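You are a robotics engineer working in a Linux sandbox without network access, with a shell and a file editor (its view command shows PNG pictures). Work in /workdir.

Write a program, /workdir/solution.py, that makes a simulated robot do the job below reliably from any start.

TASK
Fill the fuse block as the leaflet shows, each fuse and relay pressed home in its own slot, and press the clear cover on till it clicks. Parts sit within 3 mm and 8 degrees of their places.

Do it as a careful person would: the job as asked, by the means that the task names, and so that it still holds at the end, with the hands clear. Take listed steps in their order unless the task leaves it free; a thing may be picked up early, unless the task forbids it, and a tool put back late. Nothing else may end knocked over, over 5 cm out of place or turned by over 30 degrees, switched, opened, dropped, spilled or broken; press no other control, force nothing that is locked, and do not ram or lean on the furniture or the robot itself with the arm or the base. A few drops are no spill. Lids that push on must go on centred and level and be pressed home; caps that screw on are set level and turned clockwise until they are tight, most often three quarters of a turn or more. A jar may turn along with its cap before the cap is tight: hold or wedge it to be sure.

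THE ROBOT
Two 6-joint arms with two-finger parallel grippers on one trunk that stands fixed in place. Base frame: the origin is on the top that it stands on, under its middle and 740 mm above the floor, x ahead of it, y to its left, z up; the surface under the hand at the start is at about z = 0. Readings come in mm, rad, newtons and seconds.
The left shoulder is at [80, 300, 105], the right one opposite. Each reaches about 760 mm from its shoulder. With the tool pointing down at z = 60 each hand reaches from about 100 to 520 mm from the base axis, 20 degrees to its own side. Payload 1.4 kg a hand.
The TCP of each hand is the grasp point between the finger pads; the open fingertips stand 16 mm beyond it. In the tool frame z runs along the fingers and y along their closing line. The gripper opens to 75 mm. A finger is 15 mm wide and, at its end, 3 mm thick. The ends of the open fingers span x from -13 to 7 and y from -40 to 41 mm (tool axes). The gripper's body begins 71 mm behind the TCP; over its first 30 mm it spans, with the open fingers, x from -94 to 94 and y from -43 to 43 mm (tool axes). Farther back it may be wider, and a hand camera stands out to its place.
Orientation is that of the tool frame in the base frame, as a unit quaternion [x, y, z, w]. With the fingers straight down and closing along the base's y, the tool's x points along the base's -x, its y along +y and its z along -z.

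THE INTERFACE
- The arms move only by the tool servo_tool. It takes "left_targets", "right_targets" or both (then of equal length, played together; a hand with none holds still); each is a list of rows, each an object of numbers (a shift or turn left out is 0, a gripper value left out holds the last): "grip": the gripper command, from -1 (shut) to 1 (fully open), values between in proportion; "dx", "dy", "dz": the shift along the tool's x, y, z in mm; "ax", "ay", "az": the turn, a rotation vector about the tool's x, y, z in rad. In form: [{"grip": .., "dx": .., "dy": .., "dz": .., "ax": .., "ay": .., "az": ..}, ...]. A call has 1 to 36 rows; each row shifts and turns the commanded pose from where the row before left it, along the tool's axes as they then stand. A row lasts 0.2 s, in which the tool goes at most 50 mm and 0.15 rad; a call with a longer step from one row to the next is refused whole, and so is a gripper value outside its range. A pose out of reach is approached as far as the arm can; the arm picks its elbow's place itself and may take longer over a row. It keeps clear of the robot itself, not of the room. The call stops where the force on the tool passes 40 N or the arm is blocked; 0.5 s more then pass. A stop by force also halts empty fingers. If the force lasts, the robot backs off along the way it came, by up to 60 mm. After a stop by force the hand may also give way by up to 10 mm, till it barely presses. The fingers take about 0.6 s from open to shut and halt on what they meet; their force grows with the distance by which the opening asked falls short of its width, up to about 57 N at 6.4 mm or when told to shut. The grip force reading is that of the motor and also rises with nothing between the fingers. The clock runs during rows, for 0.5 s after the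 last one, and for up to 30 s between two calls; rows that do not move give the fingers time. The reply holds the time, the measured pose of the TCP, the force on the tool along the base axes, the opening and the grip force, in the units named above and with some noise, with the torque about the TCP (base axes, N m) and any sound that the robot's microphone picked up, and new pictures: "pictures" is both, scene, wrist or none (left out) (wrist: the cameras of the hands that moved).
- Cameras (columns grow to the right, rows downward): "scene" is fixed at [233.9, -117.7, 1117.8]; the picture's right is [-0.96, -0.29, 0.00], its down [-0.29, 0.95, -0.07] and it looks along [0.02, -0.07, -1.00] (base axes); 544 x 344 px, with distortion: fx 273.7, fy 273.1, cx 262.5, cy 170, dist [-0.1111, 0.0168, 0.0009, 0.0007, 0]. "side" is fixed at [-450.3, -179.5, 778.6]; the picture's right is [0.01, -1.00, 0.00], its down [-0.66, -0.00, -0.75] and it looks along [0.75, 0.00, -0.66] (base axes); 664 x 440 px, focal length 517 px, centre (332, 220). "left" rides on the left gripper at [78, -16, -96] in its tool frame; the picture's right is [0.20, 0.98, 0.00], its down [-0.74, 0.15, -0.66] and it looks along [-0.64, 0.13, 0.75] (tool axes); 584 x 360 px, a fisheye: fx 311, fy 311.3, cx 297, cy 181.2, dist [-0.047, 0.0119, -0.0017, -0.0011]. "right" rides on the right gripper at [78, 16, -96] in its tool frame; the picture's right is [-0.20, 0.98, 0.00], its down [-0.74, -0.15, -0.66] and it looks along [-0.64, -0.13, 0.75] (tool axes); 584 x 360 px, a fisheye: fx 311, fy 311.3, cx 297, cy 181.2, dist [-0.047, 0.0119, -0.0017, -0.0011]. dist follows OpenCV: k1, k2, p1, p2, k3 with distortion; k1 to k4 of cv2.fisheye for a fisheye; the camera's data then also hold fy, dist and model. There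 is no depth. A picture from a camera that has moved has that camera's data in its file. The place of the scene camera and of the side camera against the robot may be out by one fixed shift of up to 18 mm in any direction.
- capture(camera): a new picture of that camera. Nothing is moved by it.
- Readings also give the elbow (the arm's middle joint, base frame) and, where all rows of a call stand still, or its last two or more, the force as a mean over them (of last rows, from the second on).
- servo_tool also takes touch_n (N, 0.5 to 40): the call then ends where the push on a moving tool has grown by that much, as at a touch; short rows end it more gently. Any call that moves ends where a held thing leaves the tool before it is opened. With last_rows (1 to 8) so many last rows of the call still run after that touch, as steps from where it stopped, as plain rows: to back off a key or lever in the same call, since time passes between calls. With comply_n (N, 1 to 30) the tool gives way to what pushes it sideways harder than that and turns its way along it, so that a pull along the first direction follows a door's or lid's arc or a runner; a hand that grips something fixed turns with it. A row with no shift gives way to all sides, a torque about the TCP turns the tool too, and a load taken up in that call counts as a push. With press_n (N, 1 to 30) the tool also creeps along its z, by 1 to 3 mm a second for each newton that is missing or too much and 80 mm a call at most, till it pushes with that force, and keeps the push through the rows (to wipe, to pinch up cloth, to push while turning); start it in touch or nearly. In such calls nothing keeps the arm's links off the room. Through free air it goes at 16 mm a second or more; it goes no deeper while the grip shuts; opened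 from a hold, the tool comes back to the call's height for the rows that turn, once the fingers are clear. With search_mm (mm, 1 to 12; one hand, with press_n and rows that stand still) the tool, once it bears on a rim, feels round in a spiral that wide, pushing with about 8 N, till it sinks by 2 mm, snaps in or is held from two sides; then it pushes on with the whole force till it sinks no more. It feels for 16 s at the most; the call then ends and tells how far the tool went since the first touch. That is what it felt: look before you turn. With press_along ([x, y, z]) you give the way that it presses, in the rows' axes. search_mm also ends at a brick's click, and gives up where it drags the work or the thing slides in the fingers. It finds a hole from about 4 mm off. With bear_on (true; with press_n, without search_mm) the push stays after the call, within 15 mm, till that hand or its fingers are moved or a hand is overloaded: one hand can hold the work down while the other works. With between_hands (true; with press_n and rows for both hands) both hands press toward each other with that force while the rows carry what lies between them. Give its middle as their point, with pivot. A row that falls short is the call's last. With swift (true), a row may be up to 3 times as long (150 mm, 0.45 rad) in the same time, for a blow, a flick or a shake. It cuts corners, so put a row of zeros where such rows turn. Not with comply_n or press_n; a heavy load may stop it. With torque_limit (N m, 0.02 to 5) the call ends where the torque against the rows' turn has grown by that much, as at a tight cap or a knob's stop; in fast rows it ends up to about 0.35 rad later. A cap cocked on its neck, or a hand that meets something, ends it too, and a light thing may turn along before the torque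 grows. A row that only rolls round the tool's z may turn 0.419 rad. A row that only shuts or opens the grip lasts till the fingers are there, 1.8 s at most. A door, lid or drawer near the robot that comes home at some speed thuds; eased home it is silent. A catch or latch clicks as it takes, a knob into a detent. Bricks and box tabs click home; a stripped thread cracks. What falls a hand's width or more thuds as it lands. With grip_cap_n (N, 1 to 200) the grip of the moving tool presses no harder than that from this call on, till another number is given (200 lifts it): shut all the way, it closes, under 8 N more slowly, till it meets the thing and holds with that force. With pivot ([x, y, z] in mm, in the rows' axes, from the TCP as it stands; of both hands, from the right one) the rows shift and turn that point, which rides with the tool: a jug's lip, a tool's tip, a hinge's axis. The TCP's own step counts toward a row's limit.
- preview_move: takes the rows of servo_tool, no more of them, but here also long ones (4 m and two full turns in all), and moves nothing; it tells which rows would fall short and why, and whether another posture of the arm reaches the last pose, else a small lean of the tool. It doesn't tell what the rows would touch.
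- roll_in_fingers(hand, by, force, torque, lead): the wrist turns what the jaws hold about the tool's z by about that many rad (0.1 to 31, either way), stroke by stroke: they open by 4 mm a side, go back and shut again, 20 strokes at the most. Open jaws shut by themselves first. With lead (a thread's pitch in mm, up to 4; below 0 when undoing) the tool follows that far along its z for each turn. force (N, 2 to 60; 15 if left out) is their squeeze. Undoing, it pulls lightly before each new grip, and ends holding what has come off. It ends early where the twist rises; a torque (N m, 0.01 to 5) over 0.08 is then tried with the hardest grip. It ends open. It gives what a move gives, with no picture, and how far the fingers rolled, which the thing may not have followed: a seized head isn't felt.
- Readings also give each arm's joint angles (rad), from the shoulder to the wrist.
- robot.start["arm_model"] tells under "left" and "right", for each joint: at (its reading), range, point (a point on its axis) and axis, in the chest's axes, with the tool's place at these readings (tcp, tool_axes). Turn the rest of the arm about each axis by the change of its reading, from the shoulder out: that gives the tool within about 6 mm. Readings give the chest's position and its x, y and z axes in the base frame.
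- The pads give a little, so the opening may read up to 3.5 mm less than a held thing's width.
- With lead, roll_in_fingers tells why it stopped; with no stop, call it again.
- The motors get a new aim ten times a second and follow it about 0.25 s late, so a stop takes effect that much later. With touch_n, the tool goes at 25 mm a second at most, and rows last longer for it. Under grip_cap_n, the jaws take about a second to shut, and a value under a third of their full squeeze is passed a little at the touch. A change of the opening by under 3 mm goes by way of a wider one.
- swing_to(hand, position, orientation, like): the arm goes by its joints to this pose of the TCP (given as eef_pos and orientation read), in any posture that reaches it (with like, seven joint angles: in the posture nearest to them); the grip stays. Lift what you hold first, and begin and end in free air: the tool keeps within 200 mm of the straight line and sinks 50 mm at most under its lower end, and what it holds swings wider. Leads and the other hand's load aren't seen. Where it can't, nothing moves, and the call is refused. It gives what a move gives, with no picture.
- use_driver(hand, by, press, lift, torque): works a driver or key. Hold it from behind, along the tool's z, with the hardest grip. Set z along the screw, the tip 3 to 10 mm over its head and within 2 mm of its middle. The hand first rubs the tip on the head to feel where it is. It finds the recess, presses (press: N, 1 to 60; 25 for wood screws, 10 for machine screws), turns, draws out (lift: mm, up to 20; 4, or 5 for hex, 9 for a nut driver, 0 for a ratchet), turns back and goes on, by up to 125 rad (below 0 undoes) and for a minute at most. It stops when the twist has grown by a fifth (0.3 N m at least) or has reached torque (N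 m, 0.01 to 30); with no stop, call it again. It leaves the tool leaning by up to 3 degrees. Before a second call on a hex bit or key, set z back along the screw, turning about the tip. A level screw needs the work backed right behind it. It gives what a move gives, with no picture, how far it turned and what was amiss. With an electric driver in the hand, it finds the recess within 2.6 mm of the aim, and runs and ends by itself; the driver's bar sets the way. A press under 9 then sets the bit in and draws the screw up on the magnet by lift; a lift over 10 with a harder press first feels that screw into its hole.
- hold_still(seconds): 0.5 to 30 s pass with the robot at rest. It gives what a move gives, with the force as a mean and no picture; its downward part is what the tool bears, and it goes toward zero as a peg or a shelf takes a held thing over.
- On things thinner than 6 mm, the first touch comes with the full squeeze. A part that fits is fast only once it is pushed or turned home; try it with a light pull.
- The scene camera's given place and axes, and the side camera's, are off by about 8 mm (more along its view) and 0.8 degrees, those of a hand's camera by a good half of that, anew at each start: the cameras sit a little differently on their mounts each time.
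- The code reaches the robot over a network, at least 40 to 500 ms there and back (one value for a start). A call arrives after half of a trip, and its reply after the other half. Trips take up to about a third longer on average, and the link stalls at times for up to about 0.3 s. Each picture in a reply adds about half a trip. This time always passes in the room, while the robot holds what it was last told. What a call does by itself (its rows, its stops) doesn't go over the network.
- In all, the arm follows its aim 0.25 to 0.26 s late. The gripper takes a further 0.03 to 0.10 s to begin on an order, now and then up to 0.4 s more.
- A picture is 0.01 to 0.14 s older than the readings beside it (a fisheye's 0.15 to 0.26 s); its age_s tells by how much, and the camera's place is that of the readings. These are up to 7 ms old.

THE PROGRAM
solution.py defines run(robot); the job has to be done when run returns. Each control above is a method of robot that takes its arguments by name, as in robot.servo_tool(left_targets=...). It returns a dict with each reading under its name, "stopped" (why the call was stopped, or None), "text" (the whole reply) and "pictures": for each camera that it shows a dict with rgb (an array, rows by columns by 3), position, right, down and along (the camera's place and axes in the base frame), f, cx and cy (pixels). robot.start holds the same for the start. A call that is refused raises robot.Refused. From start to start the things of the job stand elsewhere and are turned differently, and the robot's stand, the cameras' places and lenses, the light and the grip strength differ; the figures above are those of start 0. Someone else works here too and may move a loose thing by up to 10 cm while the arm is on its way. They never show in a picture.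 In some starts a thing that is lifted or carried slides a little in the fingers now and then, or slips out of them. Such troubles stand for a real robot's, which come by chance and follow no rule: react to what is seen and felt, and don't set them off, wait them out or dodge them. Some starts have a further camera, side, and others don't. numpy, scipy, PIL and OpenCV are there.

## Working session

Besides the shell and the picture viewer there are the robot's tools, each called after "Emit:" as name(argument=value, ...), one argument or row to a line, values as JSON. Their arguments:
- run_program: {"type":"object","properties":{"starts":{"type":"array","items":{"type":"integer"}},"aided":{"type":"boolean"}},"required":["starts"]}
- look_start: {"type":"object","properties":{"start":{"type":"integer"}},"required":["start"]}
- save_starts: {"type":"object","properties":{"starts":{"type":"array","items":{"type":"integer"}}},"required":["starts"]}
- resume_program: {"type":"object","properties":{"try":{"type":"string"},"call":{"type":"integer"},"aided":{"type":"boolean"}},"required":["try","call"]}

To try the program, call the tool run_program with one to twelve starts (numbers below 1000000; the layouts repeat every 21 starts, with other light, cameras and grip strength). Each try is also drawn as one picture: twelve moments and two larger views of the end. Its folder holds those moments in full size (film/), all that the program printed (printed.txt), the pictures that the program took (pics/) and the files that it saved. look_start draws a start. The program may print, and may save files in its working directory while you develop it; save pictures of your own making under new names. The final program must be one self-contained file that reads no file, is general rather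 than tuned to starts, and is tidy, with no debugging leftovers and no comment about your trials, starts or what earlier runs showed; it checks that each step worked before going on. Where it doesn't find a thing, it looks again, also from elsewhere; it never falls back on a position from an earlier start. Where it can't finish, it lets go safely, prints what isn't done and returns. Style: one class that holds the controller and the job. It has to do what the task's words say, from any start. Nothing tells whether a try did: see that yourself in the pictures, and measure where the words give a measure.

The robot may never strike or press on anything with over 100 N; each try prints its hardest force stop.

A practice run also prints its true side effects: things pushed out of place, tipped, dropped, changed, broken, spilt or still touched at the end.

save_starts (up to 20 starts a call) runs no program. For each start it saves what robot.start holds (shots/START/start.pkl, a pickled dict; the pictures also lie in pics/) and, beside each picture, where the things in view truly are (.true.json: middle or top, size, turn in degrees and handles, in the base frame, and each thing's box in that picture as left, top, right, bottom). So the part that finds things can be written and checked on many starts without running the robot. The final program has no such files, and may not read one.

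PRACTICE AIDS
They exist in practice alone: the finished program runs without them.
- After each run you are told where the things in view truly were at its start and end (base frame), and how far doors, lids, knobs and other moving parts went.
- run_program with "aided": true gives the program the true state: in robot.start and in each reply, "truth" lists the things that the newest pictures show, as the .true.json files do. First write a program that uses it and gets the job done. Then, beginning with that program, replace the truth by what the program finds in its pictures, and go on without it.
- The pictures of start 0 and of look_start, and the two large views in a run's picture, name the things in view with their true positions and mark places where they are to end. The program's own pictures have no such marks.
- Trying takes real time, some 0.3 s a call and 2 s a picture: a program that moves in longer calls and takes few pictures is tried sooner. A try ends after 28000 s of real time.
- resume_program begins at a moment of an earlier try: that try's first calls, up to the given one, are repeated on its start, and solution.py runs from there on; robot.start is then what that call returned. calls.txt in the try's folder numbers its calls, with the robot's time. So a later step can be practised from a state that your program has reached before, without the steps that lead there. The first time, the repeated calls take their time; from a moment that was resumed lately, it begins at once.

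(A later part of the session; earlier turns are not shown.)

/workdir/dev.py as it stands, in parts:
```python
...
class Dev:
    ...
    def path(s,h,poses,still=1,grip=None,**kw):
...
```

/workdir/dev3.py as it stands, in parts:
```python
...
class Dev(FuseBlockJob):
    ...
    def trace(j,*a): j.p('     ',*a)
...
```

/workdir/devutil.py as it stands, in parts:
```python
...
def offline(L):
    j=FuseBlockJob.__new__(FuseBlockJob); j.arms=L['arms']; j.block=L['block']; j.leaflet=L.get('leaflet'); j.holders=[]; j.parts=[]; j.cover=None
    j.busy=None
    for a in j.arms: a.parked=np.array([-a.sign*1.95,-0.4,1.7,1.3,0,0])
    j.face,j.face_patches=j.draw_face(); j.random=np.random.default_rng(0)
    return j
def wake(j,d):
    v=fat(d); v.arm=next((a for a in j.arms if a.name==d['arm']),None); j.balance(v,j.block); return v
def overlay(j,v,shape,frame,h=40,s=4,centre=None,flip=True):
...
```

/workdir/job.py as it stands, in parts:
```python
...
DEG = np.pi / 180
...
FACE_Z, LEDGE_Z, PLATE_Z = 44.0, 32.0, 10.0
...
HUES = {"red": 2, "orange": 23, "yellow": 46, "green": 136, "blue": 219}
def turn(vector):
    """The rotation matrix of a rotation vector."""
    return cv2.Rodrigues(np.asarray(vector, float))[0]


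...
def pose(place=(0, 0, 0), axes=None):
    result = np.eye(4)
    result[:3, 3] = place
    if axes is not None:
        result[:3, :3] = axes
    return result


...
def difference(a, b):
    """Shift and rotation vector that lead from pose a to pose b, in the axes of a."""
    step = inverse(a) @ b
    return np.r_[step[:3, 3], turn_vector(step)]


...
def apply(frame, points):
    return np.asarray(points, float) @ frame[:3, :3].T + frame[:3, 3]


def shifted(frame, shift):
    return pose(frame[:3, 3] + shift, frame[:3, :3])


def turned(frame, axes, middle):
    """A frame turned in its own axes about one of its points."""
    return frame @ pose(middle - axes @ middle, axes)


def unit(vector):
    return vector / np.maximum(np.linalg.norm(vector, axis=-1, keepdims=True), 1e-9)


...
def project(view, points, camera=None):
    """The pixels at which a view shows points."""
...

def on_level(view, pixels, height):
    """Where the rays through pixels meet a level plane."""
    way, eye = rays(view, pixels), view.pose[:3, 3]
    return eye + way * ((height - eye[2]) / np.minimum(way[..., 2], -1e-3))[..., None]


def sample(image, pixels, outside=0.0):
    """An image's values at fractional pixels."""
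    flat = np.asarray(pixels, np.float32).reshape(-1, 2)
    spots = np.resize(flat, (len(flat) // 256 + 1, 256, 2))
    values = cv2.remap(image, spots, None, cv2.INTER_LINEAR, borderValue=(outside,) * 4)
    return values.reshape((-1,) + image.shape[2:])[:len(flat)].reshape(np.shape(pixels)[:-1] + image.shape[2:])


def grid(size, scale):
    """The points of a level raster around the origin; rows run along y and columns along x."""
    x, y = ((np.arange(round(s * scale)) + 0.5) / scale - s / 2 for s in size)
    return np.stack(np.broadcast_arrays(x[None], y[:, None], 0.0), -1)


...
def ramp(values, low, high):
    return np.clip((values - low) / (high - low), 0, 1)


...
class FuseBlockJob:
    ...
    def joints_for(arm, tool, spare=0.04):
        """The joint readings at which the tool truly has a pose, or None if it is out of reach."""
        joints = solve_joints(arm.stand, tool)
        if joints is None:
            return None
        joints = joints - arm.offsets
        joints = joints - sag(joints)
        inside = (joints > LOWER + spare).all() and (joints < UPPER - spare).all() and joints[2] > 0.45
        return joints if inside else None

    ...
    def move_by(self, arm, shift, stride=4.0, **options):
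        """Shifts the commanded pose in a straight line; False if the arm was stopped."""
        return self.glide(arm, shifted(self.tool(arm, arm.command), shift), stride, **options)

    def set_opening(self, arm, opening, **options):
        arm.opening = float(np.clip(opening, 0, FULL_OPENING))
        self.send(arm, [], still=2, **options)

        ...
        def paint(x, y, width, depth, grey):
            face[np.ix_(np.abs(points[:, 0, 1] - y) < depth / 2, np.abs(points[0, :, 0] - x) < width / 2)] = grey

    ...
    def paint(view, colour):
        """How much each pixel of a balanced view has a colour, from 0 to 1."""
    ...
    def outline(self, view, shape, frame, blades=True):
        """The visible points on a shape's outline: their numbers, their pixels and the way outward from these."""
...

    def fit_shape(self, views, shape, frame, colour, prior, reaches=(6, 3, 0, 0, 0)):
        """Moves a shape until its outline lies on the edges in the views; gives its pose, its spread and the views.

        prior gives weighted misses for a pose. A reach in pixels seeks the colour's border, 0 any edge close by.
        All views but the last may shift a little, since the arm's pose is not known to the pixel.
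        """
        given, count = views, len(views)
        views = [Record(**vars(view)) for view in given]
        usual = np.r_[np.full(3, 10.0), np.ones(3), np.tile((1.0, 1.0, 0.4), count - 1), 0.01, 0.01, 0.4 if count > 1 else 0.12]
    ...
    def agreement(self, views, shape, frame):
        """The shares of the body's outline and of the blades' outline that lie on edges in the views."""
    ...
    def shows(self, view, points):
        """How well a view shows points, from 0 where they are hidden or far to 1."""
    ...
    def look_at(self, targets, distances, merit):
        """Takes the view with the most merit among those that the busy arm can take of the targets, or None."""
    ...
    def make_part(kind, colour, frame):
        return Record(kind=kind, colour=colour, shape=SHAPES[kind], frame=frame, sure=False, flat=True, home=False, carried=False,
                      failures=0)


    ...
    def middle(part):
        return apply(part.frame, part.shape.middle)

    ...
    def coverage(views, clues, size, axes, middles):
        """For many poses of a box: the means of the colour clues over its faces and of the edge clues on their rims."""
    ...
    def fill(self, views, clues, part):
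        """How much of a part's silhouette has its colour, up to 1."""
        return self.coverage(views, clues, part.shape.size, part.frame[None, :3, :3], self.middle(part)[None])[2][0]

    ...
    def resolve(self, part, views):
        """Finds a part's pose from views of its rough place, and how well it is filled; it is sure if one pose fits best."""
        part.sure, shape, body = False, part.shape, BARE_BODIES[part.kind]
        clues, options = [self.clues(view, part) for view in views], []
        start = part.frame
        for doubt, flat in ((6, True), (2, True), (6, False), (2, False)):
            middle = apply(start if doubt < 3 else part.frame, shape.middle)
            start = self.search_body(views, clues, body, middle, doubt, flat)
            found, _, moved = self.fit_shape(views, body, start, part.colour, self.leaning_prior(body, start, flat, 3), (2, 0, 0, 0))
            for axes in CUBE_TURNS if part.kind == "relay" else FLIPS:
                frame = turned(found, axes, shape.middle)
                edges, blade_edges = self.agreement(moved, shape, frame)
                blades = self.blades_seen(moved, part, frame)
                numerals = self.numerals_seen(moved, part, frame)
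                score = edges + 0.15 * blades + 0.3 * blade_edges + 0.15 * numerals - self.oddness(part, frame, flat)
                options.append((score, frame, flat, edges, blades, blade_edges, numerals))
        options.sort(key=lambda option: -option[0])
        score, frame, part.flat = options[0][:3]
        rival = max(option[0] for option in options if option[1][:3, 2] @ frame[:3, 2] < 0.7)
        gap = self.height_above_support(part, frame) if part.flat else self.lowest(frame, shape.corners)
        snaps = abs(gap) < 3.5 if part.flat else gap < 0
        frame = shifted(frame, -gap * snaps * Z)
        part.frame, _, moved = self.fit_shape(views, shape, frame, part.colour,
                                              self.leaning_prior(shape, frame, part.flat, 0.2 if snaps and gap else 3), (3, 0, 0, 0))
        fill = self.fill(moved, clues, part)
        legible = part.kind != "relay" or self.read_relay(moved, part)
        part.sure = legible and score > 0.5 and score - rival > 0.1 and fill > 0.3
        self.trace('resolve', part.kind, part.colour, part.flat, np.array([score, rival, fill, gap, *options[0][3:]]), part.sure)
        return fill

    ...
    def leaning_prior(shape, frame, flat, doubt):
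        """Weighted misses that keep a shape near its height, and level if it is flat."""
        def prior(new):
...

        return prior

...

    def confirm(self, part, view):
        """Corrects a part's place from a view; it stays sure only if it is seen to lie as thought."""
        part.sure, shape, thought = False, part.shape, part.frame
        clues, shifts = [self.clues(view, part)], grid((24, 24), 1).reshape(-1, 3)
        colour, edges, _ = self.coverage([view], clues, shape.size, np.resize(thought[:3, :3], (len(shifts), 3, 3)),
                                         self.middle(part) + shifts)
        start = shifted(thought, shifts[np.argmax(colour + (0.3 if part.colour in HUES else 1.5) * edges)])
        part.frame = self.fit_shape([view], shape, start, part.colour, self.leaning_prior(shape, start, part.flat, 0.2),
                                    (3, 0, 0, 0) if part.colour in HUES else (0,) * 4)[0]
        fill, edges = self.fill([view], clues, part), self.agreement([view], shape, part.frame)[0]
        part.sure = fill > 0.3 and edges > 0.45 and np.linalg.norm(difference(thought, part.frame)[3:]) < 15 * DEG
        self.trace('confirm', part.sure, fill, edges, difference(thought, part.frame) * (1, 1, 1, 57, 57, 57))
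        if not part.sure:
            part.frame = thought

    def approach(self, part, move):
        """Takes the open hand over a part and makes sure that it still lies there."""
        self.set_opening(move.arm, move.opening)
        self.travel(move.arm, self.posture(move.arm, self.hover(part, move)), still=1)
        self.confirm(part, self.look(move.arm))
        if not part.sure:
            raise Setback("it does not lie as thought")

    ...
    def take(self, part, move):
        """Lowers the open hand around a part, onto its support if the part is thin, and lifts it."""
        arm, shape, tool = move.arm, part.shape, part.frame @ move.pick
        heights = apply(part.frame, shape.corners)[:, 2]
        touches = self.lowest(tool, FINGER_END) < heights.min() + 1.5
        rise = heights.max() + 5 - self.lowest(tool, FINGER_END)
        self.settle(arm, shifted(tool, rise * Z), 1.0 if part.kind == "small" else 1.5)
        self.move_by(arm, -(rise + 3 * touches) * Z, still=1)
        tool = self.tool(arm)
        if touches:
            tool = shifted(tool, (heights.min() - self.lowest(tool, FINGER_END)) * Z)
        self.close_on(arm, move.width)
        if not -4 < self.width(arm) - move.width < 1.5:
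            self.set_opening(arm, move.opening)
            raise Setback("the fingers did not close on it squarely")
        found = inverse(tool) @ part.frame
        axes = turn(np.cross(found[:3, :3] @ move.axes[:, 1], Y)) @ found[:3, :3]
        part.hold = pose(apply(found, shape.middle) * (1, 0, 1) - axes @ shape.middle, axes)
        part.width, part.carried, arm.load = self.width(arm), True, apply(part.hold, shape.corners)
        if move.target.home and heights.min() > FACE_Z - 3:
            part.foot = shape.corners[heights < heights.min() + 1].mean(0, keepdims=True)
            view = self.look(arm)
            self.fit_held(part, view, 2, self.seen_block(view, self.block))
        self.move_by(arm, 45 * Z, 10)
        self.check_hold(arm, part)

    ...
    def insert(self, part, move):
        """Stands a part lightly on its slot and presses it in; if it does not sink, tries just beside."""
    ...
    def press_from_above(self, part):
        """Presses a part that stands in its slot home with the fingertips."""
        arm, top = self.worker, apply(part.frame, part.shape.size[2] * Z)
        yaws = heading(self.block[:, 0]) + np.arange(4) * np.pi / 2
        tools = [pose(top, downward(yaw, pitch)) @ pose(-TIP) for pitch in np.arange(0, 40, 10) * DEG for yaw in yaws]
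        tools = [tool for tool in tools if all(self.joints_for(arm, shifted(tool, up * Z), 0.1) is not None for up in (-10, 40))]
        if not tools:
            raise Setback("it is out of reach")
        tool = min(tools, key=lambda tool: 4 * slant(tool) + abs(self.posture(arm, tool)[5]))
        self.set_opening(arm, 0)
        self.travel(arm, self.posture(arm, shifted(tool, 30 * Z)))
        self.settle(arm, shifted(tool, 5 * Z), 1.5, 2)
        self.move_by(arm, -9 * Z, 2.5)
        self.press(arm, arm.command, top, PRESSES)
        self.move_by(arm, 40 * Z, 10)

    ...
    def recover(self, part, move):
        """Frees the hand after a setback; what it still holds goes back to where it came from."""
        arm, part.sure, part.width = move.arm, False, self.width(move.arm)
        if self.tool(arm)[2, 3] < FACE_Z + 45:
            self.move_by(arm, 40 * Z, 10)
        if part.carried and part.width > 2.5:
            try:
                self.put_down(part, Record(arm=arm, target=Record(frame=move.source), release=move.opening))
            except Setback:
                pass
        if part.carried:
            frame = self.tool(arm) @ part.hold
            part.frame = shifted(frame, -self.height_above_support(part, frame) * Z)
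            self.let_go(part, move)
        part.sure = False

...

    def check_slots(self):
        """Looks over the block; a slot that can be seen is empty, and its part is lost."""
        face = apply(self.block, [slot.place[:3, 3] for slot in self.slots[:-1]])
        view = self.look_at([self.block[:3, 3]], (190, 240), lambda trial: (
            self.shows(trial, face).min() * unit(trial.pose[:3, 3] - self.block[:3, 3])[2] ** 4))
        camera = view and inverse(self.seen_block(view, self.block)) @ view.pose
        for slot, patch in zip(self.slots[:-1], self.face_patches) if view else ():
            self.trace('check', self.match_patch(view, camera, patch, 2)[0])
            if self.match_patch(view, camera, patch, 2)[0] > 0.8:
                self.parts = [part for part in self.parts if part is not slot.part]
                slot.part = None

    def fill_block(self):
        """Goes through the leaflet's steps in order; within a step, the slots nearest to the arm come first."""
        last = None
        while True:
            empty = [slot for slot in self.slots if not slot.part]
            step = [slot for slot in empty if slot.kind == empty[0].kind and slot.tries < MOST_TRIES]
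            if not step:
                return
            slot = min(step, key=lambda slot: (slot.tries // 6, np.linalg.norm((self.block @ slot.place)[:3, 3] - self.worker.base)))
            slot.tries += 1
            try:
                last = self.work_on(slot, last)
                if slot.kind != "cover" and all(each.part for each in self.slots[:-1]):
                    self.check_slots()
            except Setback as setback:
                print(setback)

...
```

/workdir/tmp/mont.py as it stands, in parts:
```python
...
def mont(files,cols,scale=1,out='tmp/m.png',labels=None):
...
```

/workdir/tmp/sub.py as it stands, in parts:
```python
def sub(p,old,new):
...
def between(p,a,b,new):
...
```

```bash
cd /workdir; grep -v "scan\|peak\|worths\|miss\|resolve" runs/034_start10/out.txt | cut -c1-190 | awk 'NR<=110'; wc -l runs/034_start10/out.txt
```

```text
start 19:56:40
SURVEY 25 73
   parts rg[140, 142] rw[-8, -124] rg[179, -118] mg[-105, 119]/90 mg[-300, -68]/90 mo[24, -182]/90 sr[-222, 91] sr[-371, 86] sb[-152, 153] sb[-285, -113] sy[-236, -75] cb[303, 78]
MOVE n 95 t 252 red small at [-222.   91.  -31.] right  x 0 0 open 33.10 33.10 HOME [-70. -41.   0.]
      confirm True 0.90 0.86 [ 0.15  0.37 -0.03 -0.05  0.01  0.78]
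       T-me [-9.7 -6.1  0.7] yaw 143.0 tilt 0 (me 0)
      held False 27 moved [-0.71 -0.2  -0.46] [ 0.02 -0.77  0.07] [0.65 0.74] w 17.80 T-me [-11.9  -5.6   0.6] yaw 135.0 tilt 1 (me 1)
      held True 23 moved [ 0.13 -0.2  -0.52] [ 0.04 -0.61  0.04] [0.81 0.42] w 17.80 T-me [-11.8  -5.    0.2] yaw 135.0 tilt 1 (me 1)
      note [ 0.    0.   -0.28 -0.17 -0.02 23.  ] False T-me [-11.8  -5.    0.2] yaw 135.0 tilt 1 (me 1)
      ! 111 286 None ['heard: snap'] w 17.80
      press 12 True None [ 1.2  0.6 11.8]
   HOME 291
MOVE n 115 t 291 blue small at [-152.  153.  -31.] right  y 5 5 open 19.10 19.10 HOME [-35. -41.   0.]
      confirm True 0.91 0.85 [-1.44  0.22 -0.02 -0.03 -0.   -0.21]
       T-me [-11.6  -4.7   0.7] yaw -67.0 tilt 0 (me 0)
      held False 20 moved [ 0.05 -0.14  0.03] [ 0.12 -0.04 -0.04] [0.39 0.1 ] w 4.00 T-me [-10.8  -6.5   1.2] yaw 135.0 tilt 0 (me 0)
      held True 16 moved [-1.38  0.34 -2.24] [0.11 0.12 0.1 ] [0.55 0.43] w 4.00 T-me [-12.1  -6.3  -1.1] yaw 135.0 tilt 0 (me 0)
      note [ 0.    0.    0.98  0.16 -0.03 16.  ] False T-me [-12.1  -6.3  -1.1] yaw 135.0 tilt 0 (me 0)
      press 12 False None [ 2.3  1.1 13.5]
      note [-0.03  0.16 -2.28 16.  ] False T-me [-12.2  -5.4  -0.8] yaw 135.0 tilt 1 (me 1)
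      ! 133 328 None ['heard: snap'] w 4.00
      press 20 True None [-0.2  0.4 17.2]
   HOME 332
MOVE n 136 t 332 yellow small at [-236.  -75.  -31.] right  x 0 0 open 33.10 33.10 HOME [  0. -41.   0.]
      confirm True 0.87 0.86 [ 0.73 -0.01 -0.03  0.04  0.01 -0.61]
       T-me [-10.6  -6.    0.5] yaw -125.0 tilt 0 (me 0)
      held False 24 moved [-1.06 -0.19 -0.67] [ 0.08 -1.05 -0.  ] [0.88 0.72] w 17.70 T-me [-11.6  -5.1   1.5] yaw 136.0 tilt 1 (me 2)
      held True 19 moved [ 0.71 -0.05 -1.2 ] [ 0.15 -0.7  -0.19] [0.84 0.55] w 17.70 T-me [-11.8  -4.5  -0.1] yaw 135.0 tilt 1 (me 1)
      note [ 0.    0.    0.38 -0.06 -0.03 19.  ] False T-me [-11.8  -4.5  -0.1] yaw 135.0 tilt 1 (me 1)
      ! 151 366 None ['heard: snap'] w 17.70
      press 12 True None [ 0.2 -0.1  9.9]
   HOME 372
MOVE n 155 t 372 blue small at [-285. -113.  -31.] right  x 0 0 open 33.10 33.10 HOME [ 35. -41.   0.]
      confirm True 0.94 0.89 [ 0.67  0.11 -0.03 -0.04 -0.01 -0.93]
       T-me [-10.6  -6.1   0.4] yaw -39.0 tilt 0 (me 0)
      held False 21 moved [-1.16 -0.06 -0.76] [-0.01 -0.62  0.08] [0.75 0.69] w 17.70 T-me [-12.5  -5.5   0.9] yaw -45.0 tilt 1 (me 1)
      held True 18 moved [ 0.86 -0.16 -1.37] [-0.05 -0.67  0.15] [0.76 0.67] w 17.70 T-me [-11.7  -4.3  -0.1] yaw -45.0 tilt 1 (me 1)
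      note [ 0.    0.    0.53 -0.27 -0.03 18.  ] False T-me [-11.7  -4.3  -0.1] yaw -45.0 tilt 1 (me 1)
      ! 171 404 None ['heard: snap'] w 17.70
      press 12 True None [-0.3 -0.3 11. ]
   HOME 410
MOVE n 175 t 410 red small at [-371.   86.  -31.] right  x 0 0 open 33.10 33.10 HOME [ 70. -41.   0.]
      confirm True 0.90 0.84 [ 0.34 -0.25 -0.04 -0.03  0.03 -0.17]
       T-me [-8.9 -5.1  0.6] yaw -43.0 tilt 0 (me 0)
      held False 23 moved [-0.44 -0.1  -0.23] [ 0.13 -0.9  -0.1 ] [0.77 0.77] w 17.80 T-me [-12.5  -4.8   0.6] yaw -45.0 tilt 0 (me 1)
      held True 21 moved [ 0.51  0.09 -0.85] [ 0.02 -0.5  -0.07] [0.73 0.5 ] w 17.80 T-me [-12.   -4.6   0. ] yaw -45.0 tilt 1 (me 1)
      note [ 0.    0.    1.2  -0.04 -0.03 21.  ] False T-me [-12.   -4.6   0. ] yaw -45.0 tilt 1 (me 1)
      ! 191 444 None ['heard: snap'] w 17.80
      press 12 True None [ 1.9 -0.4 11.7]
   HOME 450
MOVE n 195 t 450 green maxi at [-105.  119.  -40.] right  x 0 0 open 43.20 43.20 to [ 9. 28.  4.]
      confirm True 0.78 0.65 [ 0.13  0.11  1.09 -0.04  0.18 -0.01]
       T-me [-11.7  -5.2   0.9] yaw -149.0 tilt 90 (me 90)
MOVE n 207 t 473 green maxi at [ 1. 34.  4.] right  x 35 55 open 43.20 43.20 HOME [-58. -10.   0.]
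      confirm True 0.87 0.87 [-1.35  0.07  0.79  0.01  0.02 -0.02]
       T-me [-10.8  -4.4   0.6] yaw -164.0 tilt 90 (me 90)
      held True 12 moved [-0.92  0.03 -0.85] [-0.03 -0.53  0.07] [0.63 0.9 ] w 27.80 T-me [-11.3  -5.3   1. ] yaw -164.0 tilt 90 (me 90)
      held False 18 moved [-0.14 -0.26  0.31] [-0.03 -0.5  -0.1 ] [0.85 0.68] w 27.80 T-me [-11.5  -5.    0.3] yaw 135.0 tilt 1 (me 1)
      note [ 0.    0.    0.67 -0.75 -0.44 12.  ] False T-me [-12.4  -5.5   0.1] yaw 135.0 tilt 1 (me 0)
      press 12 False None [5.3 2.2 7.1]
      note [-0.09  0.36 -6.44 11.  ] False T-me [-11.7  -4.7   0.6] yaw 135.0 tilt 1 (me 0)
      press 12 False None [ 0.8  0.7 11.9]
      ! 234 522 None ['heard: snap'] w 0.00
      press 20 True None [ 2.   1.  20.1]
   HOME 526
MOVE n 236 t 526 orange maxi at [  24. -182.  -40.] right  x 0 0 open 43.20 43.20 to [-24.  30.   4.]
      confirm True 0.90 0.81 [-0.1   0.09 -0.62  0.03 -0.22 -0.  ]
       T-me [-12.9  -4.3   0.6] yaw -163.0 tilt 90 (me 90)
MOVE n 249 t 553 orange maxi at [-34.  31.   4.] right  x 45 45 open 43.20 43.20 HOME [  0. -10.   0.]
      confirm True 0.95 0.81 [-0.61  0.06 -0.64 -0.05  0.38 -0.01]
       T-me [-12.2  -4.8   0.6] yaw -149.0 tilt 90 (me 90)
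      held True 8 moved [-0.56 -0.02 -0.81] [-0.02  0.24 -0.08] [0.61 0.84] w 27.90 T-me [-11.3  -5.8   1. ] yaw -148.0 tilt 90 (me 91)
      held False 15 moved [-0.11 -0.03  0.19] [ 0.06  0.35 -0.04] [0.66 0.83] w 27.90 T-me [-11.4  -5.8  -0.2] yaw 135.0 tilt 1 (me 0)
      note [ 0.    0.   -0.72 -0.07 -2.06 15.  ] False T-me [-12.1  -5.1   0.1] yaw 135.0 tilt 1 (me 0)
      press 12 False None [ 2.1 -0.1 10.6]
      note [-0.18 -0.06 -7.63 12.  ] False T-me [-12.6  -3.9   0. ] yaw 135.0 tilt 1 (me 1)
      press 12 False None [ 3.1  1.3 14.7]
      ! 278 614 None ['heard: snap'] w 0.00
      press 20 True None [ 0.3  0.7 18.4]
   HOME 617
MOVE n 280 t 617 green maxi at [-300.  -68.  -39.] right  z 10 10 open 35.60 35.60 to [  10. -185.  -40.]
      confirm True 0.86 0.71 [ 0.27 -0.08 -0.32 -0.04 -0.37 -0.04]
       T-me [-10.7  -5.7   0.6] yaw 40.0 tilt 90 (me 90)
MOVE n 292 t 646 green maxi at [  16. -196.  -40.] right  x 35 55 open 43.20 43.20 HOME [ 58. -10.   0.]
      confirm False -0.13 0.79 [-2.1  -0.06 -0.64 -0.    0.52 -0.03]
       T-me [-14.2  -3.6   0.5] yaw -19.0 tilt 90 (me 90)
RECOVER 295 it does not lie as thought w 42.90 False
FIND AGAIN 296 green maxi
   parts rg[140, 142] rw[-8, -124] rg[179, -118] mg[14, -194]/90 cb[303, 78]
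MOVE n 302 t 674 green maxi at [  14. -194.  -44.] right askew x 5 5 open 37.43 43.20 to [10. 30.  4.]
      confirm True 0.85 0.84 [ 0.93 -0.14 -0.71 -0.05  0.09  0.01]
       T-me [-13.4  -7.6   4.9] yaw -19.0 tilt 90 (me 90)
MOVE n 314 t 709 green maxi at [ 1. 32.  4.] right  x 40 50 open 43.20 43.20 HOME [ 58. -10.   0.]
      confirm True 0.87 0.84 [-0.82  0.05  4.93  0.    2.09 -0.02]
       T-me [-11.6  -4.5   0.6] yaw -156.0 tilt 90 (me 90)
      held True 7 moved [-0.89 -0.19 -1.11] [-0.03 -0.84 -0.05] [0.64 0.92] w 28.10 T-me [-12.1  -5.2   1. ] yaw -155.0 tilt 90 (me 89)
      held False 7 moved [-0.23 -0.11  0.4 ] [ 0.07  0.98 -0.13] [0.88 0.65] w 28.10 T-me [-12.7  -6.4   0.7] yaw 135.0 tilt 1 (me 1)
      note [ 0.    0.   -0.39  0.61 -2.68  9.  ] False T-me [-13.   -5.8   0.8] yaw 135.0 tilt 0 (me 0)
      press 12 False None [1.6 1.3 9.3]
      note [-0.05  0.58 -7.56  9.  ] False T-me [-12.7  -4.8   1.2] yaw 135.0 tilt 1 (me 0)
      press 12 False None [ 0.1 -0.1 13.8]
      press 20 False None [-1.2 -0.2 21.3]
      press 28 False None [ 1.6 -0.1 26.6]
      ! 343 765 None ['heard: snap'] w 0.10
      press 36 True None [ 0.1  0.9 32.3]
   HOME 769
MOVE n 345 t 769 white relay at [  -8. -124.  -19.] right  y 0 0 open 42.00 42.00 HOME [-58.  35.   0.]
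      confirm True 0.93 0.82 [ 0.54 -0.19 -0.16  0.05  0.12 -0.04]
       T-me [-12.2  -5.6   0.1] yaw 118.0 tilt 0 (me 0)
      held False 8 moved [-0.12 -0.14 -0.02] [-0.02 -0.45 -0.26] [0.27 0.09] w 27.10 T-me [-12.5  -4.5   1.4] yaw -46.0 tilt 1 (me 0)
710 runs/034_start10/out.txt
```

```bash
cd /workdir; grep -v "scan\|peak\|worths\|miss\|resolve" runs/034_start10/out.txt | cut -c1-170 | awk 'NR>110' > tmp/o.txt; wc -l tmp/o.txt; head -50 tmp/o.txt; echo ...; grep -n "MOVE\|HOME\|RECOVER\|check\|END\|FIND\|parts" tmp/o.txt | cut -c1-150; ls runs/034_start10/m*.png; grep -n "resolve" runs/034_start10/out.txt | tail -4
```

```text
273 tmp/o.txt
      note [ 0.    0.    0.96  0.1  -2.82  4.  ] False T-me [-13.   -4.7   2.5] yaw -45.0 tilt 0 (me 0)
      press 12 False None [ 1.2  0.9 10.7]
      note [ 0.03 -0.17 -7.19  0.  ] False T-me [-12.3  -5.2   2.8] yaw -45.0 tilt 0 (me 0)
      press 20 False None [ 1.3  0.2 18. ]
      ! 365 813 None ['heard: snap'] w 27.10
      press 28 True None [ 1.3  0.1 23.4]
   HOME 818
MOVE n 368 t 818 grey relay at [140. 142. -20.] right  x 25 25 open 42.00 42.00 HOME [ 0. 35.  0.]
      confirm True 0.88 0.60 [-1.63  1.58 -0.21 -0.03  0.02 -0.53]
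       T-me [-13.2  -6.3   0.4] yaw -126.0 tilt 0 (me 0)
RECOVER 371 a pose is out of reach w 42.10 False
MOVE n 371 t 826 grey relay at [ 179. -118.  -19.] right  x 0 0 open 42.00 42.00 HOME [ 0. 35.  0.]
      confirm True 0.87 0.69 [ 0.88 -0.38 -0.12  0.09 -0.04 -0.13]
       T-me [-11.6  -5.5   0.1] yaw -123.0 tilt 0 (me 0)
      held False 9 moved [-0.45 -0.21 -0.29] [-0.35 -0.9   0.07] [0.22 0.4 ] w 26.90 T-me [-9.9 -3.8  2.5] yaw -46.0 tilt 0 (me 1)
      note [ 0.    0.    0.02 -1.14 -3.65 10.  ] False T-me [-10.4  -3.6   2.4] yaw -45.0 tilt 1 (me 0)
      press 12 False None [-2.9 -0.6  9.2]
      note [ 0.01 -1.16 -7.25 10.  ] False T-me [-10.4  -4.7   2.1] yaw -45.0 tilt 1 (me 1)
      ! 390 863 None ['heard: snap'] w 26.90
      press 20 True None [-7.1 -2.4 16. ]
   HOME 868
MOVE n 393 t 868 grey relay at [141. 144. -20.] right  x 30 30 open 42.00 42.00 HOME [58. 35.  0.]
      confirm True 0.85 0.62 [ 0.7  -1.45 -0.12 -0.02 -0.09  0.48]
       T-me [-11.7  -6.6   0.5] yaw -126.0 tilt 0 (me 0)
      held False 0 moved [0.09 0.07 0.52] [0.53 0.18 0.25] [0.41 0.33] w 27.20 T-me [-11.9  -5.    2.8] yaw -45.0 tilt 0 (me 0)
      note [ 0.    0.    0.73  0.14 -1.96  0.  ] False T-me [-11.4  -5.4   3. ] yaw -45.0 tilt 0 (me 0)
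      press 12 False None [ 2.6  0.6 10.3]
      note [ 0.18  0.06 -8.46  0.  ] False T-me [-11.1  -5.8   3.5] yaw -44.0 tilt 0 (me 0)
      press 20 False None [-0.5  0.2 15.2]
      press 12 False None [ 3.6  1.9 14.7]
      press 20 False None [ 0.6  1.3 18.2]
      ! 422 922 None ['heard: snap'] w 0.00
      press 28 True None [-2.   0.3 24.5]
   HOME 926
      check 0.00
      check 0.82
      check 0.84
      check 0.00
      check 0.00
      check 0.00
      check 0.00
      check 0.00
      check 0.00
      check 0.00
      check 0.20
SURVEY 427 934
   parts sb[-35, -40] sy[0, -40] cb[303, 78]
MOVE n 470 t 1026 blue small at [-35. -40.   6.] right  x 0 0 open 33.10 33.10 HOME [-35. -41.   0.]
      confirm True 0.98 0.82 [-0.99  0.84 -0.02 -0.04  0.02 -0.23]
       T-me [-11.6  -5.    0.1] yaw 135.0 tilt 0 (me 0)
...
7:   HOME 818
8:MOVE n 368 t 818 grey relay at [140. 142. -20.] right  x 25 25 open 42.00 42.00 HOME [ 0. 35.  0.]
11:RECOVER 371 a pose is out of reach w 42.10 False
12:MOVE n 371 t 826 grey relay at [ 179. -118.  -19.] right  x 0 0 open 42.00 42.00 HOME [ 0. 35.  0.]
21:   HOME 868
22:MOVE n 393 t 868 grey relay at [141. 144. -20.] right  x 30 30 open 42.00 42.00 HOME [58. 35.  0.]
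34:   HOME 926
35:      check 0.00
36:      check 0.82
37:      check 0.84
38:      check 0.00
39:      check 0.00
40:      check 0.00
41:      check 0.00
42:      check 0.00
43:      check 0.00
44:      check 0.00
45:      check 0.20
47:   parts sb[-35, -40] sy[0, -40] cb[303, 78]
48:MOVE n 470 t 1026 blue small at [-35. -40.   6.] right  x 0 0 open 33.10 33.10 HOME [-35. -41.   0.]
57:   HOME 1066
58:MOVE n 491 t 1066 yellow small at [ -0. -40.   8.] right  x 0 0 open 33.10 33.10 HOME [  0. -41.   0.]
67:   HOME 1097
68:      check 0.00
69:      check 0.00
70:      check 0.86
71:      check 0.00
72:      check 0.00
73:      check 0.00
74:      check 0.00
75:      check 0.00
76:      check 0.14
77:      check 0.24
78:      check 0.00
80:   parts sy[-1, -41] cb[303, 78]
81:MOVE n 559 t 1196 yellow small at [ -1. -41.   6.] right  x 0 0 open 33.10 33.10 HOME [  0. -41.   0.]
90:   HOME 1228
91:      check 0.00
92:      check 0.00
93:      check 0.84
94:      check 0.78
95:      check 0.00
96:      check 0.51
97:      check 0.77
98:      check 0.00
99:      check 0.00
100:      check 0.27
101:      check 0.13
103:   parts sy[0, -41] cb[303, 78]
104:MOVE n 620 t 1327 yellow small at [ -0. -41.   6.] right  x 0 0 open 33.10 33.10 HOME [  0. -41.   0.]
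113:   HOME 1363
114:      check 0.00
115:      check 0.00
116:      check 0.81
117:      check 0.77
118:      check 0.00
119:      check 0.55
120:      check 0.00
121:      check 0.00
122:      check 0.00
123:      check 0.00
124:      check 0.00
126:   parts sy[-1, -39] cb[303, 78]
127:MOVE n 682 t 1449 yellow small at [ -1. -39.   6.] right  x 0 0 open 33.10 33.10 HOME [  0. -41.   0.]
138:   HOME 1484
139:      check 0.00
140:      check 0.00
141:      check 0.84
142:      check 0.00
143:      check 0.00
144:      check 0.00
145:      check 0.78
146:      check 0.61
147:      check 0.13
148:      check 0.30
149:      check 0.00
151:   parts sy[-1, -40] cb[303, 78]
152:MOVE n 742 t 1586 yellow small at [ -1. -40.   6.] right  x 0 0 open 33.10 33.10 HOME [  0. -41.   0.]
161:   HOME 1619
162:      check 0.00
163:      check 0.00
164:      check 0.86
165:      check 0.80
166:      check 0.00
167:      check 0.00
168:      check 0.00
169:      check 0.00
170:      check 0.17
171:      check 0.37
172:      check 0.22
174:   parts sy[0, -40] cb[303, 78]
175:MOVE n 804 t 1711 yellow small at [  0. -40.   7.] right  x 0 0 open 33.10 33.10 HOME [  0. -41.   0.]
184:   HOME 1748
185:      check 0.00
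186:      check 0.00
187:      check 0.84
188:      check 0.00
189:      check 0.00
190:      check 0.55
191:      check 0.77
192:      check 0.58
193:      check 0.00
194:      check 0.44
195:      check 0.23
197:   parts sy[-1, -40] cb[303, 78]
198:MOVE n 870 t 1855 yellow small at [ -1. -40.   6.] right  x 0 0 open 33.10 33.10 HOME [  0. -41.   0.]
207:   HOME 1888
208:      check 0.53
209:      check 0.00
210:      check 0.82
211:      check 0.79
212:      check 0.00
213:      check 0.52
214:      check 0.00
215:      check 0.00
216:      check 0.00
217:      check 0.20
218:      check 0.00
220:   parts sy[-1, -40] cb[303, 78]
221:MOVE n 931 t 1984 yellow small at [ -1. -40.   6.] right  x 0 0 open 33.10 33.10 HOME [  0. -41.   0.]
230:   HOME 2019
231:      check 0.00
232:      check 0.00
233:      check 0.84
234:      check 0.00
235:      check 0.00
236:      check 0.00
237:      check 0.78
238:      check 0.00
239:      check 0.11
240:      check 0.30
241:      check 0.00
243:   parts sy[-1, -40] cb[303, 78]
244:MOVE n 995 t 2117 yellow small at [ -1. -40.   7.] right  x 0 0 open 33.10 33.10 HOME [  0. -41.   0.]
253:   HOME 2156
254:      check 0.00
255:      check 0.00
256:      check 0.00
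257:      check 0.00
258:      check 0.00
259:      check 0.00
260:      check 0.00
261:      check 0.00
262:      check 0.00
263:      check 0.36
264:      check 0.20
265:MOVE n 1019 t 2160 black cover at [303.  78.  13.] right  y 50 50 open 28.00 28.00 HOME [ 0.  0. 36.]
272:   HOME 2204
273:END 2210 1041 cpu 116 20:44:17
runs/034_start10/m0.png
runs/034_start10/m1.png
541:      resolve small yellow True [1.12 0.71 0.82 0.   0.86 0.14 0.38 0.87] True
585:      resolve small yellow True [ 1.12  0.66  0.95  0.    0.88 -0.3   0.45  0.98] True
626:      resolve small yellow True [ 0.95  0.58  0.86  0.    0.83 -0.41  0.15  0.93] True
669:      resolve small yellow True [1.17 0.69 0.92 0.   0.92 0.   0.35 0.93] True
```

View /workdir/runs/034_start10/m0.png

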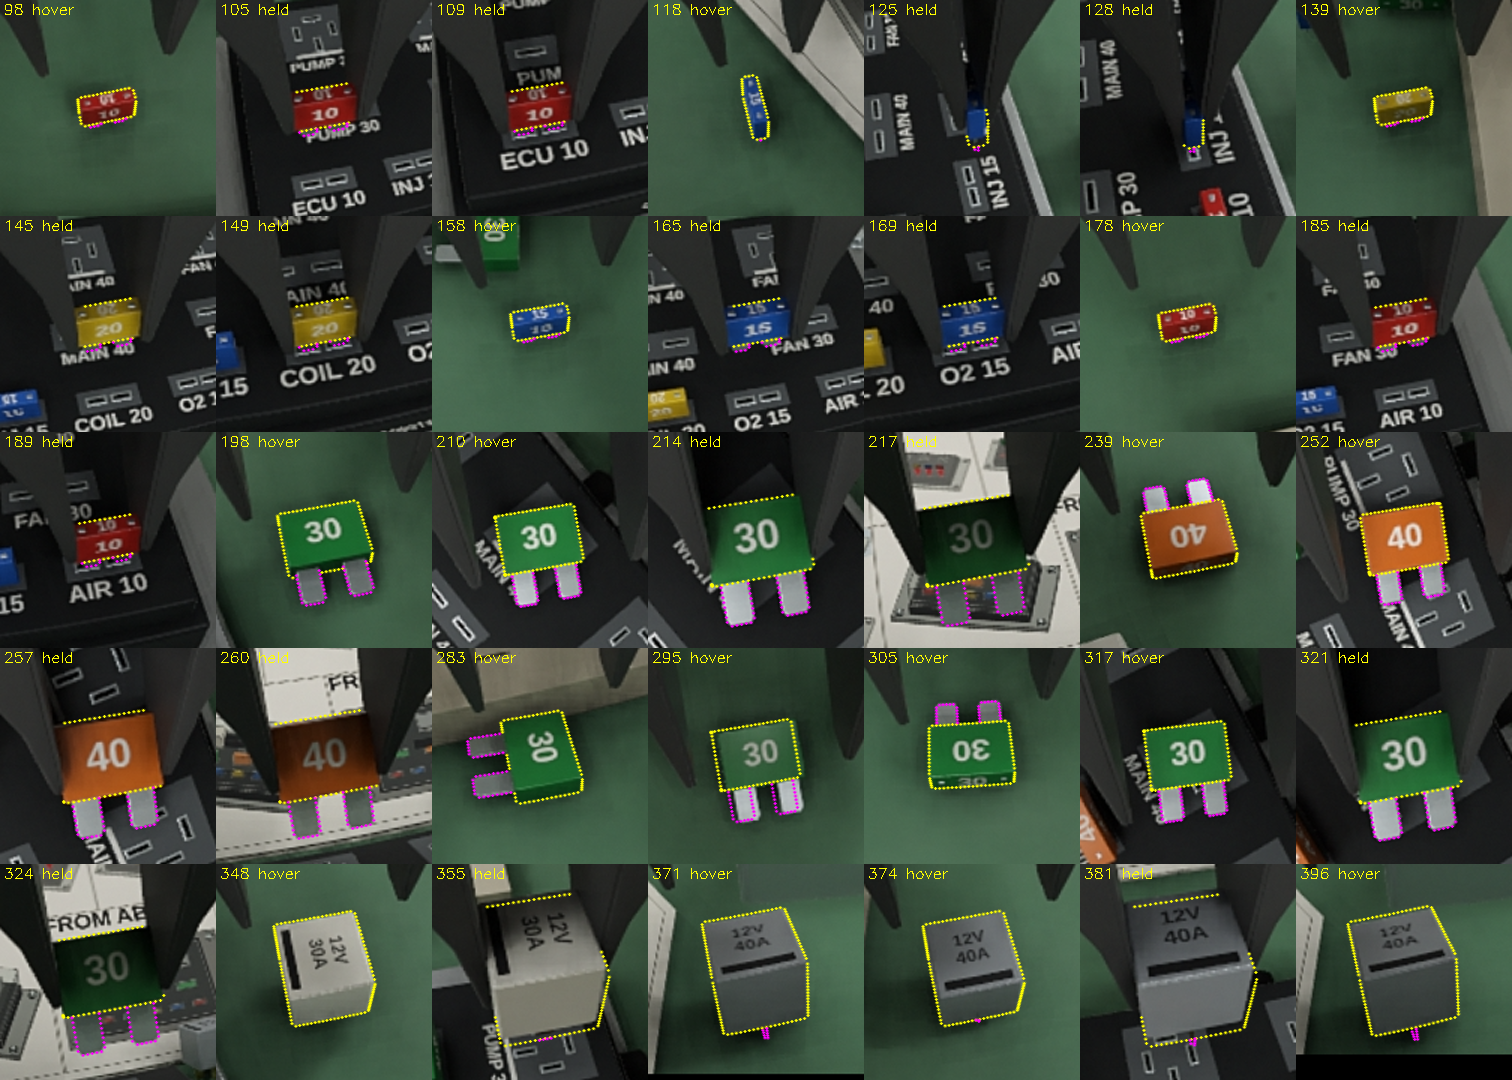

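```bash
cd /workdir; python3 - <<'E'
import sys; sys.path.insert(0,'tmp')
from sub import *
between('a_head.py','def on_level','def sample','')
sub('e_fit.py','''    def fit_shape(self''','''    def search_outline(self, view, shape, frame, shifts):
        """For each of many shifts of a shape, the share of its outline that lies on edges in a view."""
        chosen, _, outward = self.outline(view, shape, frame)
        pixels = project(view, apply(frame, shape.points[chosen]) + shifts[:, None])
        contrast = np.linalg.norm(sample(view.colours, pixels + outward) - sample(view.colours, pixels - outward), axis=-1)
        return ramp(contrast, 5, 25).sum(1) / (len(chosen) + 3)

    def fit_shape(self''')
between('h_hand.py','    def confirm','    def approach','''    def confirm(self, part, view):
        """Corrects a part's place from a view; it stays sure only if it is seen to lie as thought."""
        part.sure, shape, thought = False, part.shape, part.frame
        clues, shifts, options = [self.clues(view, part)], grid((20, 20), 1.5).reshape(-1, 3), []
        for yaw in np.array([0, -4, 4, -8, 8]) * DEG:
            frame = turned(thought, turn(thought[2, :3] * yaw), shape.middle)
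            fills = self.coverage([view], clues, shape.size, np.resize(frame[:3, :3], (len(shifts), 3, 3)), self.middle(part) + shifts)[2]
            scores = self.search_outline(view, shape, frame, shifts) + 0.4 * fills - np.linalg.norm(shifts, axis=1) / 200
            options.append((scores.max(), yaw, shifted(frame, shifts[scores.argmax()])))
        start = max(options)[2]
        frame = self.fit_shape([view], shape, start, part.colour, self.leaning_prior(shape, start, part.flat, 0.2), (0,) * 4)[0]
        part.frame = frame
        fill, (edges, blade_edges) = self.fill([view], clues, part), self.agreement([view], shape, frame)
        part.sure = edges > 0.45 and fill + edges + blade_edges > 1.2
        self.trace('confirm', part.sure, fill, edges, blade_edges, difference(thought, frame) * (1, 1, 1, 57, 57, 57))
        part.frame = frame if part.sure else thought

''')
sub('f_parts.py','snaps = abs(gap) < 3.5 if part.flat else gap < 0','snaps = gap < 3.5 * part.flat')
sub('b_motion.py','and joints[2] > 0.45','and joints[2] > 0.33 + 8 * min(spare, 0.04)')
between('y_job.py','    def check_slots','    def fill_block','''    def check_slots(self):
        """Looks at the block from above; a part whose top does not show in its slot is lost."""
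        slots = self.slots[:-1]
        tops = [apply(slot.part.frame, grid(slot.part.shape.size[:2] * 0.6, 1).reshape(-1, 3) + slot.part.shape.size[2] * Z)
                for slot in slots]
        view = self.look_at([self.block[:3, 3]], (190, 240), lambda trial: (
            self.shows(trial, np.array([top.mean(0) for top in tops])).min() * unit(trial.pose[:3, 3] - self.block[:3, 3])[2] ** 4))
        for slot, top in zip(slots, tops) if view else ():
            pixels = project(view, top)
            shown = sample(view.colours.min(-1), pixels) > 75
            if slot.colour in HUES:
                shown = sample(self.paint(view, slot.colour), pixels) > 0.3
            self.trace('check', shown.mean(), sample(view.free, pixels).min())
            if sample(view.free, pixels).min() > 0.5 and shown.mean() < 0.15:
                self.parts = [part for part in self.parts if part is not slot.part]
                slot.part = None

''')
sub('y_job.py','''        if self.tool(arm)[2, 3] < FACE_Z + 45:
            self.move_by(arm, 40 * Z, 10)
''','''        if self.tool(arm)[2, 3] < FACE_Z + 45:
            self.rise(arm, 40)
''')
sub('b_motion.py','''    def set_opening(self''','''    def rise(self, arm, height):
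        """Takes the tool straight up, by as much of a height as is within reach."""
        tool = self.tool(arm, arm.command)
        for share in (1, 0.7, 0.4):
            if self.joints_for(arm, shifted(tool, share * height * Z), 0) is not None:
                self.move_by(arm, share * height * Z, 10)
                return

    def set_opening(self''')
s=open('src/h_hand.py').read()
s=s.replace('self.move_by(arm, 45 * Z, 10)','self.rise(arm, 45)').replace('self.move_by(arm, 40 * Z, 10)','self.rise(arm, 40)'); open('src/h_hand.py','w').write(s)
E
sh build.sh; python3 tmp/lint.py job.py; cat > tmp/t_hover.py <<'E'
import sys; sys.path[:0]=['/workdir']
from devutil import *
from mont import mont
import glob
def load(run):
    L=pickle.load(open(glob.glob('/workdir/runs/%s*/log.pkl'%run)[0],'rb')); j=offline(L); j.face,j.face_patches=L['face'],L['patches']; j.holders=L['holders']; j.trace=lambda *a: print(*[round(x,2) if isinstance(x,float) else x for x in a]); return j,L
if __name__=='__main__':
    j,L=load(sys.argv[1]); ims=[]; labs=[]
    for e in L['log']:
        if e['what']=='hover' and (len(sys.argv)<3 or str(e['n']) in sys.argv[2:]):
            v=wake(j,e['view']); p=j.make_part(e['kind'],e['colour'],e['thought']); p.flat=e['flat']; print(e['n'],e['colour'],e['kind'],end=' '); t=time.time(); j.confirm(p,v)
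            ims.append(overlay(j,v,p.shape,p.frame,*({'cover':(180,0.6)}.get(p.kind,(72,1.5))))); labs.append(str(e['n']))
    print(time.time()-t); mont(ims,7,1,'/workdir/tmp/m.png',labs)
E
python3 tmp/t_hover.py 034
```

```text
98 red small confirm True 0.9 0.83 0.13 [ 0.16  0.37 -0.03 -0.04  0.01  0.8 ]
118 blue small confirm True 0.91 0.83 0.17 [-1.42  0.22 -0.01 -0.03 -0.   -0.18]
139 yellow small confirm True 0.87 0.85 0.11 [ 0.73 -0.01 -0.03  0.04  0.01 -0.53]
158 blue small confirm True 0.93 0.89 0.11 [ 0.67  0.12 -0.03 -0.04 -0.01 -0.91]
178 red small confirm True 0.9 0.84 0.07 [ 0.36 -0.21 -0.04 -0.03  0.02 -0.22]
198 green maxi confirm True 0.78 0.65 0.82 [ 0.13  0.11  1.09 -0.04  0.11 -0.02]
210 green maxi confirm True 0.87 0.87 0.88 [-1.34  0.06  0.79  0.01 -0.04 -0.02]
239 orange maxi confirm True 0.9 0.8 0.92 [-0.11  0.1  -0.63  0.03 -0.2  -0.  ]
252 orange maxi confirm True 0.95 0.81 0.83 [-0.6   0.06 -0.65 -0.06  0.31 -0.02]
283 green maxi confirm True 0.86 0.73 0.92 [ 0.28 -0.09 -0.31 -0.04 -0.43 -0.04]
295 green maxi confirm True -0.13 0.77 0.88 [-2.08 -0.06 -0.65 -0.    0.42 -0.03]
305 green maxi confirm True 0.85 0.84 0.74 [ 0.94 -0.13 -0.72 -0.05  0.17  0.01]
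317 green maxi confirm True 0.87 0.86 0.89 [-0.82  0.05  4.93  0.    2.1  -0.02]
348 white relay confirm True 0.93 0.83 0.2 [ 0.55 -0.18 -0.17  0.06  0.11 -0.07]
371 grey relay confirm True 0.89 0.6 0.25 [-1.61  1.57 -0.21 -0.02  0.01 -0.65]
374 grey relay confirm True 0.88 0.68 0.14 [ 0.87 -0.31 -0.13  0.1  -0.03 -0.09]
396 grey relay confirm True 0.86 0.6 0.09 [ 0.68 -1.45 -0.12 -0.02 -0.07  0.43]
473 blue small confirm True 0.98 0.86 0.07 [-0.99  0.85 -0.02 -0.04  0.02 -0.2 ]
494 yellow small confirm True 0.97 0.87 0.19 [-0.32  1.41 -0.03 -0.03 -0.01 -0.38]
562 yellow small confirm True 0.97 0.93 0.11 [-0.54 -0.46 -0.03 -0.03  0.03  0.27]
623 yellow small confirm True 0.97 0.92 0.1 [ 0.55 -0.16 -0.03 -0.03  0.02 -0.41]
685 yellow small confirm True 0.97 0.9 0.08 [-0.47  1.26 -0.04 -0.03  0.02 -0.08]
745 yellow small confirm True 0.97 0.9 0.08 [-0.15  0.88 -0.02 -0.04 -0.01 -0.77]
807 yellow small confirm True 0.97 0.94 0.14 [ 1.25 -0.14 -0.02 -0.03  0.01 -1.26]
873 yellow small confirm True 0.97 0.87 0.09 [-0.33  0.94 -0.02 -0.04  0.01 -0.96]
934 yellow small confirm True 0.97 0.92 0.13 [-0.46  1.24 -0.04 -0.03  0.01 -0.67]
998 yellow small confirm True 0.97 0.94 0.15 [-1.54  1.23 -0.03 -0.02  0.01  0.02]
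1022 black cover confirm False 0.41 0.54 0.2 [ 2.59 -0.38 -0.09  0.07 -0.05 -1.61]
0.1417236328125
```

```bash
cd /workdir; cat > tmp/t_c.py <<'E'
from t_hover import *
j,L=load('034'); ims=[]
for e in L['log']:
    if e['kind']=='cover':
        v=wake(j,e['view']); ims.append(overlay(j,v,SHAPES['cover'],e['frame'],170,2.2))
mont(ims,2,1,'/workdir/tmp/m.png')
E
cd tmp; python3 t_c.py; tail -12 ../runs/034_start10/out.txt | cut -c1-200
```

```text
       T-me [-13.8  -3.5  -0. ] yaw 131.0 tilt 0 (me 0)
      miss [ 3.41  4.75 -0.74]
      miss [-0.4   1.01 -6.22]
      miss [-0.65  0.47 -4.38]
      held False 4 moved [ 0.17 -0.57  0.29] [0.34 1.83 0.35] [0.7 0.2] w 13.30 T-me [-13.4  -3.   -0.5] yaw 136.0 tilt 1 (me 3)
      miss [-3.92 -2.42 -0.76]
      miss [-2.13 -0.39 -0.68]
      note [ 0.    0.    0.44  0.01 -3.08  5.  ] False T-me [-13.4  -3.5   0.1] yaw 135.0 tilt 2 (me 0)
      ! 1036 2198 None ['heard: snap'] w 13.30
      press 12 True None [ 4.6 -1.2 10.2]
   HOME 2204
END 2210 1041 cpu 116 20:44:17
```

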